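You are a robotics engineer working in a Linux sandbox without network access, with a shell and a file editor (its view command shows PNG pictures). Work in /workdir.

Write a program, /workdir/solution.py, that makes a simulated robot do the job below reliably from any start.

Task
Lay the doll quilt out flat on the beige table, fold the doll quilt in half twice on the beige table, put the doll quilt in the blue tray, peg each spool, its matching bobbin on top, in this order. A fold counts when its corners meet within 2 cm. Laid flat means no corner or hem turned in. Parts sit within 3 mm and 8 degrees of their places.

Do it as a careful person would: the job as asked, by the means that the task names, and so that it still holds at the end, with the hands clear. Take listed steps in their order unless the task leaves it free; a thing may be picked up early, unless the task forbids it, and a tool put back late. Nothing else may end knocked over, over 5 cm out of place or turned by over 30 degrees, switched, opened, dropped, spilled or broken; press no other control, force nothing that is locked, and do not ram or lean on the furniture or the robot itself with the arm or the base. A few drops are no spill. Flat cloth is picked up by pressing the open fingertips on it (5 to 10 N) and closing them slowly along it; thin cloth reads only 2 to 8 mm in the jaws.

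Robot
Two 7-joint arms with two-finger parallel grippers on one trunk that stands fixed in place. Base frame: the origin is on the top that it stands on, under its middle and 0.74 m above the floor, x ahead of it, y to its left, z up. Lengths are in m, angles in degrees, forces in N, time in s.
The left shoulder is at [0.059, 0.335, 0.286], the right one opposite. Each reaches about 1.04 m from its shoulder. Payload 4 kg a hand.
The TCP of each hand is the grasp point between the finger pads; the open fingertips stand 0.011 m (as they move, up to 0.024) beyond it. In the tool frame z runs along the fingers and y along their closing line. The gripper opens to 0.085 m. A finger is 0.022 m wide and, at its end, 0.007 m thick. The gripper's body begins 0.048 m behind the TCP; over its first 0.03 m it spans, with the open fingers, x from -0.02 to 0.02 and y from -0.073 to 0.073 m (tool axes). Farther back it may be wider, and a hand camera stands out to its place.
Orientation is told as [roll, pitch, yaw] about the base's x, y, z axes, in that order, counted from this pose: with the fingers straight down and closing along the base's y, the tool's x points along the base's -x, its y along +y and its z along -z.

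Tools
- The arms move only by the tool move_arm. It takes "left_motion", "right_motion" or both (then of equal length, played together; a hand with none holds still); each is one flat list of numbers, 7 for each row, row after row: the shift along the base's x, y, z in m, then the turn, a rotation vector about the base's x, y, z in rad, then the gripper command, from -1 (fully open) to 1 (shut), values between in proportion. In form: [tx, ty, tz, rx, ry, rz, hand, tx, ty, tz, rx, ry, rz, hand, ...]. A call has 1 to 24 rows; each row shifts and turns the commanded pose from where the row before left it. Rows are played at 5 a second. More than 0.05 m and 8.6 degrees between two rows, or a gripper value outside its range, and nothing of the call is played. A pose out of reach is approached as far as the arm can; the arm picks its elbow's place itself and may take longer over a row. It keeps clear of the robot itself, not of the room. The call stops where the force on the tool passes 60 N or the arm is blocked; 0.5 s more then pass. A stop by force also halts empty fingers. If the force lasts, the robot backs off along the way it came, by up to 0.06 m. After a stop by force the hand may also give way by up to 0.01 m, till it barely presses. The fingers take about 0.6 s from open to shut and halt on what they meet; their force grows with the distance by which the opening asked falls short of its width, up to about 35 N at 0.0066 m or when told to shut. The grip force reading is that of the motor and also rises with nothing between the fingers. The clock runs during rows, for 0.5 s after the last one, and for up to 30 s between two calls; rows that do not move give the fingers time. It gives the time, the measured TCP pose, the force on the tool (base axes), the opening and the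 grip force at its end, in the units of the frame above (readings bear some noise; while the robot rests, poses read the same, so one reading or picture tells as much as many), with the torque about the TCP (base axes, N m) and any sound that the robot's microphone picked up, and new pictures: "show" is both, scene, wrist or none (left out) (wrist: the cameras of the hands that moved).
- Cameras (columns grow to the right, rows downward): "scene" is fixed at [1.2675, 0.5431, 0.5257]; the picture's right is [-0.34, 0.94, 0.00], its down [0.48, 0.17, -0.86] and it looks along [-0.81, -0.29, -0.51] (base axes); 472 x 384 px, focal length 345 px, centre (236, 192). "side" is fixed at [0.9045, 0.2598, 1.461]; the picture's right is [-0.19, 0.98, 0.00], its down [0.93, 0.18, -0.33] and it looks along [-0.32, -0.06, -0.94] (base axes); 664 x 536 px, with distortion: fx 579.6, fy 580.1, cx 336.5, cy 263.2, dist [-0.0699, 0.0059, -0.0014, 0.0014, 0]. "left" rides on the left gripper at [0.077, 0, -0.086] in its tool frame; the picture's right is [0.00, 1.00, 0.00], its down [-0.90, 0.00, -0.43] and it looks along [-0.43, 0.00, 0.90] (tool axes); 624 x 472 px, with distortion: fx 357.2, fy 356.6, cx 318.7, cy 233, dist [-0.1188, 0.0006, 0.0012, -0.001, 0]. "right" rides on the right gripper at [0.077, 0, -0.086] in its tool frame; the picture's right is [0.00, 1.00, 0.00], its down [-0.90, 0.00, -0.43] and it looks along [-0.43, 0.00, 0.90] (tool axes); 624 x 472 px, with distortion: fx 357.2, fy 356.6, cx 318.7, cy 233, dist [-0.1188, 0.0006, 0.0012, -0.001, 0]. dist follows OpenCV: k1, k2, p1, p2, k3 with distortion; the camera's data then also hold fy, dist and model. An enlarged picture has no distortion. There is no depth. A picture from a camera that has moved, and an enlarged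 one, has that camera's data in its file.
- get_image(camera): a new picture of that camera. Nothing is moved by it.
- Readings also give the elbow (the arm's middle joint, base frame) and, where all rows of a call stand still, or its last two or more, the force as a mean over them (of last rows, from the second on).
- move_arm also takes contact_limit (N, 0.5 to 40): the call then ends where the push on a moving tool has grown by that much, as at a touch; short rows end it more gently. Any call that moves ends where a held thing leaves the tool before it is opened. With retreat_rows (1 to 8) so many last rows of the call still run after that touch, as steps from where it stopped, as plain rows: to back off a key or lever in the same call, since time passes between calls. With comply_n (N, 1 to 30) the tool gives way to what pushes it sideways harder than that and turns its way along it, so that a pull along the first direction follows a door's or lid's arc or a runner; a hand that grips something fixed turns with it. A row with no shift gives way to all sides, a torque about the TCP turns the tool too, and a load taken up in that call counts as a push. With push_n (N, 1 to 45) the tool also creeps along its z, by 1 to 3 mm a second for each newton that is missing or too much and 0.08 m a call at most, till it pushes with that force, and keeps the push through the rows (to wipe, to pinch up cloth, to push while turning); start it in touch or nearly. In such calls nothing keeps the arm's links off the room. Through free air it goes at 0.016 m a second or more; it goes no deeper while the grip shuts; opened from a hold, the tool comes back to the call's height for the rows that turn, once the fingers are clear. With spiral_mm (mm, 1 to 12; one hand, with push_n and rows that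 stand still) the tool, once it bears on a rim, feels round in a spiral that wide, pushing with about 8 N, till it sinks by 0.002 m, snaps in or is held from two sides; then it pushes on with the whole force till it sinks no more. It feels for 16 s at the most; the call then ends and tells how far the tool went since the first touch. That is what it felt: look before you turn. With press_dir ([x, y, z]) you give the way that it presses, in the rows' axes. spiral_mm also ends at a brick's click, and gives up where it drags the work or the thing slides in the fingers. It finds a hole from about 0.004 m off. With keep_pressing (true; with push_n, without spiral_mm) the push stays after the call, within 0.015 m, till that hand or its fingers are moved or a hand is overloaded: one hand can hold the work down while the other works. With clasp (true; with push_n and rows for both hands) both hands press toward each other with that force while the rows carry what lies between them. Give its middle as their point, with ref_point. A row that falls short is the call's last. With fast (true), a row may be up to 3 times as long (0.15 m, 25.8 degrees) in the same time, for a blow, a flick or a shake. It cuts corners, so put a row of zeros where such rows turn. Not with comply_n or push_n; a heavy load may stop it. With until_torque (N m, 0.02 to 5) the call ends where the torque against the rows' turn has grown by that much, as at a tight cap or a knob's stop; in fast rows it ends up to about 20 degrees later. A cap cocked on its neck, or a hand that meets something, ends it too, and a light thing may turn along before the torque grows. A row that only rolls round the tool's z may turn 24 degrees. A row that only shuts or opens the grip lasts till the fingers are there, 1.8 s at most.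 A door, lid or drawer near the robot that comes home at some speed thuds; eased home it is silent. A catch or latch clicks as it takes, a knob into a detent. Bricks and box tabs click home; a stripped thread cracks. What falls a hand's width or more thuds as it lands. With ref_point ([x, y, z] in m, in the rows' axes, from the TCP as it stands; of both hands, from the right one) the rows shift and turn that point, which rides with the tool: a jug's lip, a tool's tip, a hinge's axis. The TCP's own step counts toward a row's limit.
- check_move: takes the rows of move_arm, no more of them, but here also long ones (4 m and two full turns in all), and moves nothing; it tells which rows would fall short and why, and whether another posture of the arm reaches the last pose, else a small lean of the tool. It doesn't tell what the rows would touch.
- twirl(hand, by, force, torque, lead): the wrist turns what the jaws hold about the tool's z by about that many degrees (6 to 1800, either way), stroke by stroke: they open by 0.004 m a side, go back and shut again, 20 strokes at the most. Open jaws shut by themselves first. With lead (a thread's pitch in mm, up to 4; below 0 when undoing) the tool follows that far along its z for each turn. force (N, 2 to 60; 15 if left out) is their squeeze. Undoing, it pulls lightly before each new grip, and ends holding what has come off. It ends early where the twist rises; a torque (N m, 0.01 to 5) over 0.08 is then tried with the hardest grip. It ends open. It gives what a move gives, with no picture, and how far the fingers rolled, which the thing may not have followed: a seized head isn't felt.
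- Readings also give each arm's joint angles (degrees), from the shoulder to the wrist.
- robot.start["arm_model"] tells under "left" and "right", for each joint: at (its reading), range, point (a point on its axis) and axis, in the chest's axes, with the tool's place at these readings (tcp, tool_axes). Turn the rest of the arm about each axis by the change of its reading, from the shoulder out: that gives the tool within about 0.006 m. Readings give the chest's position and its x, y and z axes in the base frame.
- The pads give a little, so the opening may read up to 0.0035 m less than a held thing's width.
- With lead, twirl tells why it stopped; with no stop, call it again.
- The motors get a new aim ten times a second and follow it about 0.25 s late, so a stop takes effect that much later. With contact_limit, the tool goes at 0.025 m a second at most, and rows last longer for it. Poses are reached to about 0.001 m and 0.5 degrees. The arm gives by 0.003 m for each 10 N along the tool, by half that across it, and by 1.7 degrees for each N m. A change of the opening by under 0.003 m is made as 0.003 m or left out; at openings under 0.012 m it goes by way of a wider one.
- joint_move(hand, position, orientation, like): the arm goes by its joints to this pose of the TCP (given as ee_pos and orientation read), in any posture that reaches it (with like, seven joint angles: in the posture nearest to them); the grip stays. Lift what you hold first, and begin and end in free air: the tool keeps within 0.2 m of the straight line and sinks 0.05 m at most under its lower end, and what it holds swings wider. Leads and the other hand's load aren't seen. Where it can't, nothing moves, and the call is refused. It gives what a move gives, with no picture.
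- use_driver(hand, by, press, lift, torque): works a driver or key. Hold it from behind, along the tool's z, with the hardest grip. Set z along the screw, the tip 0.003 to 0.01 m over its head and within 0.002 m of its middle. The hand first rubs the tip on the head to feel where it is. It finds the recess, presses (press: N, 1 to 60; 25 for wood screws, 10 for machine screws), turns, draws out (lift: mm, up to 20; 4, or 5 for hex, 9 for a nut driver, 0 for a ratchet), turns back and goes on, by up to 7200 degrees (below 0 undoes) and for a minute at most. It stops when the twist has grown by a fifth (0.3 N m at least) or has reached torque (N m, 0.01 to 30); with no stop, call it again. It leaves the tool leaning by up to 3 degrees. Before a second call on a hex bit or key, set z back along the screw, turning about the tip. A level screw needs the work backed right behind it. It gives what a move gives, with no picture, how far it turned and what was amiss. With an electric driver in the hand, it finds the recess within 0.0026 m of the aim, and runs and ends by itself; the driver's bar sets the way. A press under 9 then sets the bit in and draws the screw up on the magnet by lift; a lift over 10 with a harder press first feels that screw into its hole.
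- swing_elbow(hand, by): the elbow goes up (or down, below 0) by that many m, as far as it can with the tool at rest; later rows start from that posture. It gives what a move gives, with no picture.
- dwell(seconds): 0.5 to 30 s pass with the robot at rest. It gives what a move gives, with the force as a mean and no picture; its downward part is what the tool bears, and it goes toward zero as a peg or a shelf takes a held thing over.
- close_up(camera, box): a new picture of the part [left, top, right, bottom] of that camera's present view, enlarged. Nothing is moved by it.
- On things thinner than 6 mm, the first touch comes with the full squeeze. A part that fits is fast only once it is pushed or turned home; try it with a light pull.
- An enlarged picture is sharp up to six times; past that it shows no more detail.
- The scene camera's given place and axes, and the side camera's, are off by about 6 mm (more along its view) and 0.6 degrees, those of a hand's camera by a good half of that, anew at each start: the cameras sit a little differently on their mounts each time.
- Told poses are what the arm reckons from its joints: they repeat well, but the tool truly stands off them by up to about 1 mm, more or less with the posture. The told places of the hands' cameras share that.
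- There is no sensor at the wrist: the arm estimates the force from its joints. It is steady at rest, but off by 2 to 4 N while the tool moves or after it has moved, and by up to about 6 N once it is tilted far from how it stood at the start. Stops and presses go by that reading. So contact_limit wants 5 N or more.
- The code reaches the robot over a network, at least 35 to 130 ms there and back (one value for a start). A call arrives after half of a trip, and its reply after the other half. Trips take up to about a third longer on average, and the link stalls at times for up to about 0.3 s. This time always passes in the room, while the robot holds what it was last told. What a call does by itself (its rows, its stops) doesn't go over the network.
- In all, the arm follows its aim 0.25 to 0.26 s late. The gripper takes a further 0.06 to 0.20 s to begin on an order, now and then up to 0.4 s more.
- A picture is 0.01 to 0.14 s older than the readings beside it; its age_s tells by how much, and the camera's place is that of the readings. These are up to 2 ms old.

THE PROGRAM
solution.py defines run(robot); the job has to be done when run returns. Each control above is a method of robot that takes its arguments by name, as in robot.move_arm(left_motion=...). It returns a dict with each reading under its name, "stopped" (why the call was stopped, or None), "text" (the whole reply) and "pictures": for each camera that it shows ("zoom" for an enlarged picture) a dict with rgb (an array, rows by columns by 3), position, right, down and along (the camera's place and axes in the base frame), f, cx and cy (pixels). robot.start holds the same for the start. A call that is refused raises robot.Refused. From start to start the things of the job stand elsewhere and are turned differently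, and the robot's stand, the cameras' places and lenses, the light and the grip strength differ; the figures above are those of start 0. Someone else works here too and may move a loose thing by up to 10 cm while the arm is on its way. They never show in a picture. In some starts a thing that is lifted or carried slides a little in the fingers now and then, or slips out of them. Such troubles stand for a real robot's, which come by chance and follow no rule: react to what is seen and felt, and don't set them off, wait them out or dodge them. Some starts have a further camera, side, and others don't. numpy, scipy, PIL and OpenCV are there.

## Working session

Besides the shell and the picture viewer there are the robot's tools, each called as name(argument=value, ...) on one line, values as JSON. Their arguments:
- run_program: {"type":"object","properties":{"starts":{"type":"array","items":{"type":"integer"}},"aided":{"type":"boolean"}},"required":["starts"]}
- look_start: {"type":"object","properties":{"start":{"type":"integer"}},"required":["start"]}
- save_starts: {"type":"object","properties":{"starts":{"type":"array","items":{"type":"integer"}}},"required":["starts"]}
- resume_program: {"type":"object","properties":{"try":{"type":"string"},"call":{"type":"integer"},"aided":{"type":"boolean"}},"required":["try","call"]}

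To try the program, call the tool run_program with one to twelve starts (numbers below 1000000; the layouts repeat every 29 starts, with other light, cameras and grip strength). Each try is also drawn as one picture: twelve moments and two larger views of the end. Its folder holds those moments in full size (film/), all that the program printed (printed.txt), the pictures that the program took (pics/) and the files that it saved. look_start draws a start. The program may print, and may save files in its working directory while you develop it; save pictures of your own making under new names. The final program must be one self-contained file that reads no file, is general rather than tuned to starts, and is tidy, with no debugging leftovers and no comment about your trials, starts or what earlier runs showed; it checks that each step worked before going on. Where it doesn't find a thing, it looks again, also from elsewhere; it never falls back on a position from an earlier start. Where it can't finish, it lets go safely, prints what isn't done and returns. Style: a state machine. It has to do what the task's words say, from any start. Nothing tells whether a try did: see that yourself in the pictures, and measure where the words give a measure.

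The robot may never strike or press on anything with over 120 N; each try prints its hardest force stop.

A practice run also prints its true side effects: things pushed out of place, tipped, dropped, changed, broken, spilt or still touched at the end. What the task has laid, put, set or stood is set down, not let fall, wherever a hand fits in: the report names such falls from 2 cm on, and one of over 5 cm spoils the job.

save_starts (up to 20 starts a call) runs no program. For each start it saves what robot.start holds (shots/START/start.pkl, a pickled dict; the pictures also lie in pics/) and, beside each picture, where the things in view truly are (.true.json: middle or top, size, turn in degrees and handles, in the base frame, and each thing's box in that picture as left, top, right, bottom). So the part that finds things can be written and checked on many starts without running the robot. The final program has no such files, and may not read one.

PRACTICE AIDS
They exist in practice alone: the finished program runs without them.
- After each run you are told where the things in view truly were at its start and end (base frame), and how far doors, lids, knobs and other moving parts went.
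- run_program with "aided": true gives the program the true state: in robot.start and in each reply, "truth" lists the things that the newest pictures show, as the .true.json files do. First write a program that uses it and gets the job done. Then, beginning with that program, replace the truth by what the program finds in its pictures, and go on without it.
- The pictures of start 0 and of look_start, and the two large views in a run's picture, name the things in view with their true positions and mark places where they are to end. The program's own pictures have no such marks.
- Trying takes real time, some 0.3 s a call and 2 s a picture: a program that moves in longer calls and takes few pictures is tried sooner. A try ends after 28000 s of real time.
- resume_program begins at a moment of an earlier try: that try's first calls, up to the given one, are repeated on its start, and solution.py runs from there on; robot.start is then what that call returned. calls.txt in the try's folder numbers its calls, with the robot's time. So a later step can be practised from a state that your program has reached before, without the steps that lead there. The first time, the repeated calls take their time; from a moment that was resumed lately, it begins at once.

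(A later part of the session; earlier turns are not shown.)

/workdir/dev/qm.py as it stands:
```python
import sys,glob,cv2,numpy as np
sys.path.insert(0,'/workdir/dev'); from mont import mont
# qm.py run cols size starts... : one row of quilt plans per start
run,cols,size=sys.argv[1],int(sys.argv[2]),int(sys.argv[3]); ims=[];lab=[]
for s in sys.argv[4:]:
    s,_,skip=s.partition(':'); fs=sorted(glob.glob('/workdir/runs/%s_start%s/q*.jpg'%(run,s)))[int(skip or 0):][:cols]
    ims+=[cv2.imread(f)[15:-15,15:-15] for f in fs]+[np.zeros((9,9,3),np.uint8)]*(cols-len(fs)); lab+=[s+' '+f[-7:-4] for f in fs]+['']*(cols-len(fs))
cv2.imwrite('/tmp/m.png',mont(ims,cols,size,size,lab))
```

run_program(starts=[54,60,66,72,79,81,25,2,8,14,21,23], aided=true)

```text
start 54: the program ran to its end; ended at 168 s after 99 calls; force stops 0; side effects: none; picture: runs/084_start54/film.png
truly, at the start (base frame, m): doll quilt middle [0.52, 0.475, 0.018], its own corners [[0.557, 0.473, 0.001], [0.525, 0.395, 0.001], [0.44, 0.576, 0.001], [0.588, 0.61, 0.002]], 28% lying open; beige table top [0.172, 0.082, 0.0], turned 45.0 degrees; basket top [0.216, -0.124, 0.004], turned 38.0 degrees; peg stand middle [0.674, 0.376, 0.042], turned 38.0 degrees; teal quilting spool middle [0.655, 0.048, 0.022], turned -145.0 degrees; teal bobbin middle [0.704, 0.128, 0.006], turned -94.0 degrees; orange quilting spool middle [0.784, 0.3, 0.03], turned 52.0 degrees; orange bobbin middle [0.801, 0.234, 0.014], turned 52.0 degrees; blue tray middle [0.216, -0.124, 0.02], turned 38.0 degrees
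truly, at the end (base frame, m): doll quilt middle [0.453, 0.135, 0.001], its own corners [[0.69, 0.14, 0.001], [0.459, -0.094, 0.007], [0.22, 0.136, 0.002], [0.448, 0.367, 0.001]], 97% lying open; beige table top [0.172, 0.082, 0.0], turned 45.0 degrees; basket top [0.216, -0.124, 0.004], turned 38.0 degrees; peg stand middle [0.674, 0.376, 0.042], turned 38.0 degrees; teal quilting spool middle [0.67, 0.26, 0.022], turned -137.0 degrees; teal bobbin middle [0.73, 0.23, 0.014], turned -84.0 degrees; orange quilting spool middle [0.784, 0.3, 0.03], turned 52.0 degrees; orange bobbin middle [0.801, 0.234, 0.014], turned 52.0 degrees; blue tray middle [0.216, -0.124, 0.02], turned 38.0 degrees

start 60: the program ran to its end; ended at 226 s after 127 calls; force stops 0; side effects: none; picture: runs/084_start60/film.png
truly, at the start (base frame, m): doll quilt middle [0.535, 0.447, 0.016], its own corners [[0.569, 0.455, 0.006], [0.591, 0.393, 0.001], [0.407, 0.473, 0.008], [0.51, 0.605, 0.002]], 31% lying open; beige table top [0.172, 0.082, 0.0], turned 45.0 degrees; basket top [0.236, -0.164, 0.004], turned 22.0 degrees; peg stand middle [0.696, 0.374, 0.042], turned 57.0 degrees; teal quilting spool middle [0.895, 0.327, 0.022], turned -23.0 degrees; teal bobbin middle [0.633, 0.239, 0.006], turned -6.0 degrees; orange quilting spool middle [0.782, 0.276, 0.03], turned 39.0 degrees; orange bobbin middle [0.784, 0.207, 0.014], turned 39.0 degrees; blue tray middle [0.236, -0.164, 0.02], turned 22.0 degrees
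truly, at the end (base frame, m): doll quilt middle [0.404, 0.195, 0.001], its own corners [[0.638, 0.202, 0.001], [0.413, -0.035, 0.002], [0.166, 0.189, 0.002], [0.4, 0.428, 0.002]], 99% lying open; beige table top [0.172, 0.082, 0.0], turned 45.0 degrees; basket top [0.236, -0.164, 0.004], turned 22.0 degrees; peg stand middle [0.696, 0.374, 0.042], turned 57.0 degrees; teal quilting spool middle [0.895, 0.327, 0.022], turned -23.0 degrees; teal bobbin middle [0.72, 0.231, 0.014], turned -6.0 degrees; orange quilting spool middle [0.782, 0.276, 0.03], turned 39.0 degrees; orange bobbin middle [0.784, 0.207, 0.014], turned 39.0 degrees; blue tray middle [0.236, -0.164, 0.02], turned 22.0 degrees
lay the quilt out flat: the left hand has no cloth
Not done: lay the quilt out flat; fold the quilt in half; fold the quilt in half again; put the quilt in the tray; see that the quilt lies folded in the tray; peg the spools and bobbins; see that the spools and bobbins sit on their pegs

start 66: the program ran to its end; ended at 168 s after 97 calls; force stops 0; side effects: none; picture: runs/084_start66/film.png
truly, at the start (base frame, m): doll quilt middle [0.585, 0.492, 0.021], its own corners [[0.631, 0.51, 0.001], [0.637, 0.38, 0.005], [0.462, 0.483, 0.001], [0.531, 0.645, 0.002]], 29% lying open; beige table top [0.172, 0.082, 0.0], turned 45.0 degrees; basket top [0.227, -0.147, 0.004], turned 41.0 degrees; peg stand middle [0.653, 0.343, 0.042], turned 30.0 degrees; teal quilting spool middle [0.733, 0.193, 0.03], turned -8.0 degrees; teal bobbin middle [0.64, 0.072, 0.006], turned 116.0 degrees; orange quilting spool middle [0.778, 0.298, 0.03], turned 45.0 degrees; orange bobbin middle [0.787, 0.23, 0.014], turned 45.0 degrees; blue tray middle [0.227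, -0.147, 0.02], turned 41.0 degrees
truly, at the end (base frame, m): doll quilt middle [0.425, 0.169, 0.001], its own corners [[0.664, 0.168, 0.001], [0.429, -0.06, 0.001], [0.192, 0.167, 0.001], [0.421, 0.4, 0.001]], 98% lying open; beige table top [0.172, 0.082, 0.0], turned 45.0 degrees; basket top [0.227, -0.147, 0.004], turned 41.0 degrees; peg stand middle [0.653, 0.343, 0.042], turned 30.0 degrees; teal quilting spool middle [0.733, 0.193, 0.03], turned -8.0 degrees; teal bobbin middle [0.771, 0.39, 0.006], turned 136.0 degrees; orange quilting spool middle [0.778, 0.298, 0.03], turned 45.0 degrees; orange bobbin middle [0.787, 0.23, 0.014], turned 45.0 degrees

start 72: the program ran to its end; ended at 193 s after 103 calls; force stops 0; side effects: none; picture: runs/084_start72/film.png
truly, at the start (base frame, m): doll quilt middle [0.559, 0.443, 0.014], its own corners [[0.596, 0.449, 0.005], [0.581, 0.383, 0.0], [0.456, 0.534, 0.002], [0.597, 0.6, 0.002]], 33% lying open; beige table top [0.172, 0.082, 0.0], turned 45.0 degrees; basket top [0.21, -0.179, 0.004], turned 38.0 degrees; peg stand middle [0.679, 0.375, 0.042], turned 44.0 degrees; teal quilting spool middle [0.794, 0.43, 0.022], turned -116.0 degrees; teal bobbin middle [0.518, 0.189, 0.006], turned 177.0 degrees; orange quilting spool middle [0.782, 0.286, 0.03], turned 41.0 degrees; orange bobbin middle [0.786, 0.218, 0.014], turned 41.0 degrees; blue tray middle [0.21, -0.179, 0.02], turned 38.0 degrees
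truly, at the end (base frame, m): doll quilt middle [0.398, 0.216, 0.004], its own corners [[0.423, -0.011, 0.002], [0.195, 0.173, 0.001], [0.381, 0.418, 0.003], [0.618, 0.243, 0.007]], 85% lying open; beige table top [0.172, 0.082, 0.0], turned 45.0 degrees; basket top [0.21, -0.179, 0.004], turned 38.0 degrees; peg stand middle [0.679, 0.375, 0.042], turned 44.0 degrees; teal quilting spool middle [0.794, 0.43, 0.022], turned -116.0 degrees; teal bobbin middle [0.72, 0.23, 0.014], turned -175.0 degrees; orange quilting spool middle [0.782, 0.286, 0.03], turned 41.0 degrees; orange bobbin middle [0.786, 0.218, 0.014], turned 41.0 degrees; blue tray middle [0.21, -0.179, 0.02], turned 38.0 degrees; peg stand parts board middle [0.785, 0.253, 0.004], turned 41.0 degrees

start 79: the program ran to its end; ended at 215 s after 106 calls; force stops 0; side effects: none; picture: runs/084_start79/film.png
truly, at the start (base frame, m): doll quilt middle [0.564, 0.502, 0.02], its own corners [[0.619, 0.502, 0.001], [0.565, 0.43, 0.001], [0.47, 0.591, 0.001], [0.628, 0.642, 0.001]], 28% lying open; beige table top [0.172, 0.082, 0.0], turned 45.0 degrees; basket top [0.276, -0.148, 0.004], turned 61.0 degrees; peg stand middle [0.671, 0.341, 0.042], turned 23.0 degrees; teal quilting spool middle [0.779, 0.136, 0.022], turned 115.0 degrees; teal bobbin middle [0.603, 0.099, 0.006], turned 50.0 degrees; orange quilting spool middle [0.779, 0.289, 0.03], turned 45.0 degrees; orange bobbin middle [0.787, 0.221, 0.014], turned 45.0 degrees; blue tray middle [0.276, -0.148, 0.02], turned 61.0 degrees
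truly, at the end (base frame, m): doll quilt middle [0.441, 0.235, 0.003], its own corners [[0.456, 0.453, 0.001], [0.639, 0.246, 0.001], [0.44, -0.001, 0.001], [0.229, 0.231, 0.001]], 85% lying open; beige table top [0.172, 0.082, 0.0], turned 45.0 degrees; basket top [0.276, -0.148, 0.004], turned 61.0 degrees; peg stand middle [0.671, 0.341, 0.042], turned 23.0 degrees; teal quilting spool middle [0.73, 0.24, 0.03], turned 142.0 degrees; teal bobbin middle [0.71, 0.461, 0.006], turned 84.0 degrees; orange quilting spool middle [0.779, 0.289, 0.03], turned 45.0 degrees; orange bobbin middle [0.787, 0.221, 0.014], turned 45.0 degrees; blue tray middle [0.276, -0.148, 0.02], turned 61.0 degrees; peg stand parts board middle [0.784, 0.256, 0.004], turned 45.0 degrees
lay the quilt out flat: stopped in row 3 (left hand): the held thing left the tool; the commanded pose is now the measured one

start 81: the program ran to its end; ended at 231 s after 137 calls; force stops 0; side effects: none; picture: runs/084_start81/film.png
truly, at the start (base frame, m): doll quilt middle [0.528, 0.452, 0.019], its own corners [[0.562, 0.46, 0.001], [0.578, 0.383, 0.001], [0.394, 0.448, 0.001], [0.484, 0.609, 0.001]], 31% lying open; beige table top [0.172, 0.082, 0.0], turned 45.0 degrees; basket top [0.254, -0.142, 0.004], turned 28.0 degrees; peg stand middle [0.678, 0.351, 0.042], turned 36.0 degrees; teal quilting spool middle [0.473, 0.231, 0.022], turned -85.0 degrees; teal bobbin middle [0.759, 0.156, 0.01], turned 28.0 degrees; orange quilting spool middle [0.789, 0.306, 0.03], turned 41.0 degrees; orange bobbin middle [0.793, 0.238, 0.014], turned 41.0 degrees; blue tray middle [0.254, -0.142, 0.02], turned 28.0 degrees
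truly, at the end (base frame, m): doll quilt middle [0.466, 0.158, 0.001], its own corners [[0.704, 0.149, 0.001], [0.456, -0.074, 0.001], [0.23, 0.165, 0.001], [0.472, 0.392, 0.001]], 99% lying open; beige table top [0.172, 0.082, 0.0], turned 45.0 degrees; basket top [0.254, -0.142, 0.004], turned 28.0 degrees; peg stand middle [0.678, 0.351, 0.042], turned 36.0 degrees; teal quilting spool middle [0.731, 0.26, 0.03], turned -78.0 degrees; teal bobbin middle [0.759, 0.156, 0.01], turned 28.0 degrees; orange quilting spool middle [0.789, 0.306, 0.03], turned 41.0 degrees; orange bobbin middle [0.793, 0.238, 0.014], turned 41.0 degrees; blue tray middle [0.254, -0.142, 0.02], turned 28.0 degrees
clear the work area: the teal spool isn't under the hand
Not done: lay the quilt out flat; fold the quilt in half; fold the quilt in half again; put the quilt in the tray; see that the quilt lies folded in the tray; peg the spools and bobbins; see that the spools and bobbins sit on their pegs

start 25: the program ran to its end; ended at 199 s after 105 calls; force stops 0; side effects: none; picture: runs/084_start25/film.png
truly, at the start (base frame, m): doll quilt middle [0.52, 0.475, 0.018], its own corners [[0.557, 0.473, 0.001], [0.525, 0.395, 0.001], [0.44, 0.576, 0.001], [0.588, 0.61, 0.002]], 28% lying open; beige table top [0.172, 0.082, 0.0], turned 45.0 degrees; basket top [0.216, -0.124, 0.004], turned 38.0 degrees; peg stand middle [0.674, 0.376, 0.042], turned 38.0 degrees; teal quilting spool middle [0.655, 0.048, 0.022], turned -145.0 degrees; teal bobbin middle [0.704, 0.128, 0.006], turned -94.0 degrees; orange quilting spool middle [0.784, 0.3, 0.03], turned 52.0 degrees; orange bobbin middle [0.801, 0.234, 0.014], turned 52.0 degrees; blue tray middle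 [0.216, -0.124, 0.02], turned 38.0 degrees
truly, at the end (base frame, m): doll quilt middle [0.408, 0.187, 0.004], its own corners [[0.466, 0.351, 0.002], [0.242, 0.148, 0.001], [0.4, -0.035, 0.008], [0.634, 0.199, 0.001]], 79% lying open; beige table top [0.172, 0.082, 0.0], turned 45.0 degrees; basket top [0.216, -0.124, 0.004], turned 38.0 degrees; peg stand middle [0.674, 0.376, 0.042], turned 38.0 degrees; teal quilting spool middle [0.671, 0.49, 0.022], turned -106.0 degrees; teal bobbin middle [0.73, 0.23, 0.014], turned -83.0 degrees; orange quilting spool middle [0.784, 0.3, 0.03], turned 52.0 degrees; orange bobbin middle [0.801, 0.234, 0.014], turned 52.0 degrees; blue tray middle [0.216, -0.124, 0.02], turned 38.0 degrees; peg stand parts board middle [0.793, 0.268, 0.004], turned 52.0 degrees

start 2: the program ran to its end; ended at 198 s after 114 calls; force stops 0; side effects: none; picture: runs/084_start2/film.png
truly, at the start (base frame, m): doll quilt middle [0.535, 0.447, 0.016], its own corners [[0.569, 0.455, 0.006], [0.591, 0.393, 0.001], [0.407, 0.473, 0.008], [0.51, 0.605, 0.002]], 31% lying open; beige table top [0.172, 0.082, 0.0], turned 45.0 degrees; basket top [0.236, -0.164, 0.004], turned 22.0 degrees; peg stand middle [0.696, 0.374, 0.042], turned 57.0 degrees; teal quilting spool middle [0.895, 0.327, 0.022], turned -23.0 degrees; teal bobbin middle [0.633, 0.239, 0.006], turned -6.0 degrees; orange quilting spool middle [0.782, 0.276, 0.03], turned 39.0 degrees; orange bobbin middle [0.784, 0.207, 0.014], turned 39.0 degrees; blue tray middle [0.236, -0.164, 0.02], turned 22.0 degrees
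truly, at the end (base frame, m): doll quilt middle [0.445, 0.154, 0.005], its own corners [[0.459, 0.002, 0.022], [0.227, 0.153, 0.001], [0.465, 0.377, 0.003], [0.654, 0.135, 0.001]], 79% lying open; beige table top [0.172, 0.082, 0.0], turned 45.0 degrees; basket top [0.236, -0.164, 0.004], turned 22.0 degrees; peg stand middle [0.77, 0.402, 0.042], turned 60.0 degrees; teal quilting spool middle [0.895, 0.327, 0.022], turned -23.0 degrees; teal bobbin middle [0.68, 0.289, 0.006], turned -6.0 degrees; orange quilting spool middle [0.782, 0.276, 0.03], turned 39.0 degrees; orange bobbin middle [0.784, 0.207, 0.014], turned 39.0 degrees; peg stand parts board middle [0.784, 0.242, 0.004], turned 39.0 degrees; blue tray middle [0.236, -0.164, 0.02], turned 22.0 degrees
clear the work area: the teal bobbin isn't in the hand

start 8: the program ran to its end; ended at 147 s after 87 calls; force stops 0; side effects: none; picture: runs/084_start8/film.png
truly, at the start (base frame, m): doll quilt middle [0.585, 0.492, 0.021], its own corners [[0.631, 0.51, 0.001], [0.637, 0.38, 0.005], [0.462, 0.483, 0.001], [0.531, 0.645, 0.002]], 29% lying open; beige table top [0.172, 0.082, 0.0], turned 45.0 degrees; basket top [0.227, -0.147, 0.004], turned 41.0 degrees; peg stand middle [0.653, 0.343, 0.042], turned 30.0 degrees; teal quilting spool middle [0.733, 0.193, 0.03], turned -8.0 degrees; teal bobbin middle [0.64, 0.072, 0.006], turned 116.0 degrees; orange quilting spool middle [0.778, 0.298, 0.03], turned 45.0 degrees; orange bobbin middle [0.787, 0.23, 0.014], turned 45.0 degrees; blue tray middle [0.227, -0.147, 0.02], turned 41.0 degrees
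truly, at the end (base frame, m): doll quilt middle [0.439, 0.143, 0.001], its own corners [[0.678, 0.147, 0.001], [0.441, -0.084, 0.001], [0.208, 0.145, 0.001], [0.434, 0.372, 0.006]], 97% lying open; beige table top [0.172, 0.082, 0.0], turned 45.0 degrees; basket top [0.227, -0.147, 0.004], turned 41.0 degrees; peg stand middle [0.653, 0.343, 0.042], turned 30.0 degrees; teal quilting spool middle [0.733, 0.193, 0.03], turned -8.0 degrees; teal bobbin middle [0.771, 0.391, 0.006], turned 116.0 degrees; orange quilting spool middle [0.778, 0.298, 0.03], turned 45.0 degrees; orange bobbin middle [0.787, 0.23, 0.014], turned 45.0 degrees

start 14: the program ran to its end; ended at 213 s after 121 calls; force stops 0; side effects: none; picture: runs/084_start14/film.png
truly, at the start (base frame, m): doll quilt middle [0.559, 0.443, 0.014], its own corners [[0.596, 0.449, 0.005], [0.581, 0.383, 0.0], [0.456, 0.534, 0.002], [0.597, 0.6, 0.002]], 33% lying open; beige table top [0.172, 0.082, 0.0], turned 45.0 degrees; basket top [0.21, -0.179, 0.004], turned 38.0 degrees; peg stand middle [0.679, 0.375, 0.042], turned 44.0 degrees; teal quilting spool middle [0.794, 0.43, 0.022], turned -116.0 degrees; teal bobbin middle [0.518, 0.189, 0.006], turned 177.0 degrees; orange quilting spool middle [0.782, 0.286, 0.03], turned 41.0 degrees; orange bobbin middle [0.786, 0.218, 0.014], turned 41.0 degrees; blue tray middle [0.21, -0.179, 0.02], turned 38.0 degrees
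truly, at the end (base frame, m): doll quilt middle [0.411, 0.184, 0.001], its own corners [[0.405, -0.052, 0.004], [0.179, 0.184, 0.001], [0.417, 0.417, 0.001], [0.645, 0.177, 0.001]], 99% lying open; beige table top [0.172, 0.082, 0.0], turned 45.0 degrees; basket top [0.21, -0.179, 0.004], turned 38.0 degrees; peg stand middle [0.679, 0.375, 0.042], turned 44.0 degrees; teal quilting spool middle [0.794, 0.43, 0.022], turned -116.0 degrees; teal bobbin middle [0.72, 0.23, 0.014], turned -175.0 degrees; orange quilting spool middle [0.782, 0.286, 0.03], turned 41.0 degrees; orange bobbin middle [0.786, 0.218, 0.014], turned 41.0 degrees; peg stand parts board middle [0.785, 0.253, 0.004], turned 41.0 degrees; blue tray middle [0.21, -0.179, 0.02], turned 38.0 degrees

start 21: the program ran to its end; ended at 213 s after 116 calls; force stops 0; side effects: none; picture: runs/084_start21/film.png
truly, at the start (base frame, m): doll quilt middle [0.564, 0.502, 0.02], its own corners [[0.619, 0.502, 0.001], [0.565, 0.43, 0.001], [0.47, 0.591, 0.001], [0.628, 0.642, 0.001]], 28% lying open; beige table top [0.172, 0.082, 0.0], turned 45.0 degrees; basket top [0.276, -0.148, 0.004], turned 61.0 degrees; peg stand middle [0.671, 0.341, 0.042], turned 23.0 degrees; teal quilting spool middle [0.779, 0.136, 0.022], turned 115.0 degrees; teal bobbin middle [0.603, 0.099, 0.006], turned 50.0 degrees; orange quilting spool middle [0.779, 0.289, 0.03], turned 45.0 degrees; orange bobbin middle [0.787, 0.221, 0.014], turned 45.0 degrees; blue tray middle [0.276, -0.148, 0.02], turned 61.0 degrees
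truly, at the end (base frame, m): doll quilt middle [0.402, 0.183, 0.004], its own corners [[0.387, -0.022, 0.001], [0.207, 0.201, 0.001], [0.426, 0.408, 0.001], [0.627, 0.142, 0.001]], 84% lying open; beige table top [0.172, 0.082, 0.0], turned 45.0 degrees; basket top [0.276, -0.148, 0.004], turned 61.0 degrees; peg stand middle [0.671, 0.341, 0.042], turned 23.0 degrees; teal quilting spool middle [0.73, 0.241, 0.03], turned 139.0 degrees; teal bobbin middle [0.71, 0.46, 0.006], turned 83.0 degrees; orange quilting spool middle [0.779, 0.289, 0.03], turned 45.0 degrees; orange bobbin middle [0.787, 0.221, 0.014], turned 45.0 degrees; blue tray middle [0.276, -0.148, 0.02], turned 61.0 degrees; peg stand parts board middle [0.784, 0.256, 0.004], turned 45.0 degrees

start 23: the program ran to its end; ended at 215 s after 118 calls; force stops 0; side effects: none; picture: runs/084_start23/film.png
truly, at the start (base frame, m): doll quilt middle [0.528, 0.452, 0.019], its own corners [[0.562, 0.46, 0.001], [0.578, 0.383, 0.001], [0.394, 0.448, 0.001], [0.484, 0.609, 0.001]], 31% lying open; beige table top [0.172, 0.082, 0.0], turned 45.0 degrees; basket top [0.254, -0.142, 0.004], turned 28.0 degrees; peg stand middle [0.678, 0.351, 0.042], turned 36.0 degrees; teal quilting spool middle [0.473, 0.231, 0.022], turned -85.0 degrees; teal bobbin middle [0.759, 0.156, 0.01], turned 28.0 degrees; orange quilting spool middle [0.789, 0.306, 0.03], turned 41.0 degrees; orange bobbin middle [0.793, 0.238, 0.014], turned 41.0 degrees; blue tray middle [0.254, -0.142, 0.02], turned 28.0 degrees
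truly, at the end (base frame, m): doll quilt middle [0.467, 0.159, 0.003], its own corners [[0.483, 0.389, 0.003], [0.237, 0.164, 0.001], [0.463, -0.064, 0.014], [0.676, 0.165, 0.001]], 88% lying open; beige table top [0.172, 0.082, 0.0], turned 45.0 degrees; basket top [0.254, -0.142, 0.004], turned 28.0 degrees; peg stand middle [0.678, 0.351, 0.042], turned 36.0 degrees; teal quilting spool middle [0.721, 0.25, 0.03], turned -79.0 degrees; teal bobbin middle [0.759, 0.156, 0.01], turned 28.0 degrees; orange quilting spool middle [0.789, 0.306, 0.03], turned 41.0 degrees; orange bobbin middle [0.793, 0.238, 0.014], turned 41.0 degrees; blue tray middle [0.254, -0.142, 0.02], turned 28.0 degrees
lay the quilt out flat: a corner of the quilt doesn't show
Not done: lay the quilt out flat; fold the quilt in half; fold the quilt in half again; put the quilt in the tray; see that the quilt lies folded in the tray; peg the spools and bobbins; see that the spools and bobbins sit on their pegs
```

```bash
cd /workdir; bash dev/fl.sh 084; python3 dev/qm.py 084 6 320 54:2 60:2 66:2 72:2 79:2 81:2
```

```text
084_start14: SURVEY@0 CLEAR@7 .31 T .44 L(.262,1.0) .74 S .84 TUG .85 L(.324,1.0,lw,QT) .96 I c4/z4 212.7 END real 857 calls 121
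084_start2: SURVEY@0 CLEAR@7 <the teal bobbin isn't in the hand> .29 T .44 L(.272,1.0) .56 L(.23,1.0) .53 L(.257,0.22,stretch) .54 L(.267,1.0) 197.8 END real 1023 calls 114
084_start21: SURVEY@0 CLEAR@7 .26 T .40 L(.236,1.0) .66 L(.3,1.0) .72 S .72 TUG .80 L(.318,0.57,lw,QT) 213.1 END real 1062 calls 116
084_start23: SURVEY@0 CLEAR@7 .30 T .51 L(.31,1.0) .82 S .95 S .96 I <a corner of the quilt doesn't show> .95 L(.324,1.0,over,TO) .79 L(.325,1.0) 214.6 END real 995 calls 118
084_start25: SURVEY@0 CLEAR@7 .27 T .35 L(.263,1.0) .73 S .91 S .95 W .96 L(.277,1.0,over,TO) 199.4 END real 868 calls 105
084_start54: SURVEY@0 CLEAR@6 .27 T .35 L(.266,1.0) .80 S .95 I c4/z7 .95F FOLD_ONCE@99 167.8 END real 738 calls 99
084_start60: SURVEY@0 CLEAR@6 .29 T .44 L(.273,1.0) <the left hand has no cloth> .41 L(.289,0.99) .79 S .84 L(.326,1.0) .83 S .97F I c3/z2 225.9 END real 908 calls 127
084_start66: SURVEY@0 CLEAR@7 .28 T .56 L(.279,1.0) .79 S .95 S .96F I c4/z1 .97F FOLD_ONCE@97 168.2 END real 763 calls 97
084_start72: SURVEY@0 CLEAR@7 .31 T .44 L(.262,1.0) .78 TUG .83 S .83 L(.324,1.0,lw,QT) .88 L(.313,0.76) 193.4 END real 930 calls 103
084_start79: SURVEY@0 CLEAR@6 .26 T .37 L(.23,1.0) <stopped in row 3 (left hand): the held thing left the tool; > .21 D .32 L(.306,0.48,stretch) .53 L(.285,1.0) 215.1 END real 1024 calls 106
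084_start8: SURVEY@0 CLEAR@7 .28 T .58 L(.276,1.0) .84 S .95 I c6/z6 .96F FOLD_ONCE@87 146.8 END real 599 calls 87
084_start81: SURVEY@0 CLEAR@7 <the teal spool isn't under the hand> .30 T .48 L(.306,1.0) .69 TUG .82 S .86 L(.317,1.0) .77 S .96 I c4/z1 231.3 END real 902 calls 137
```

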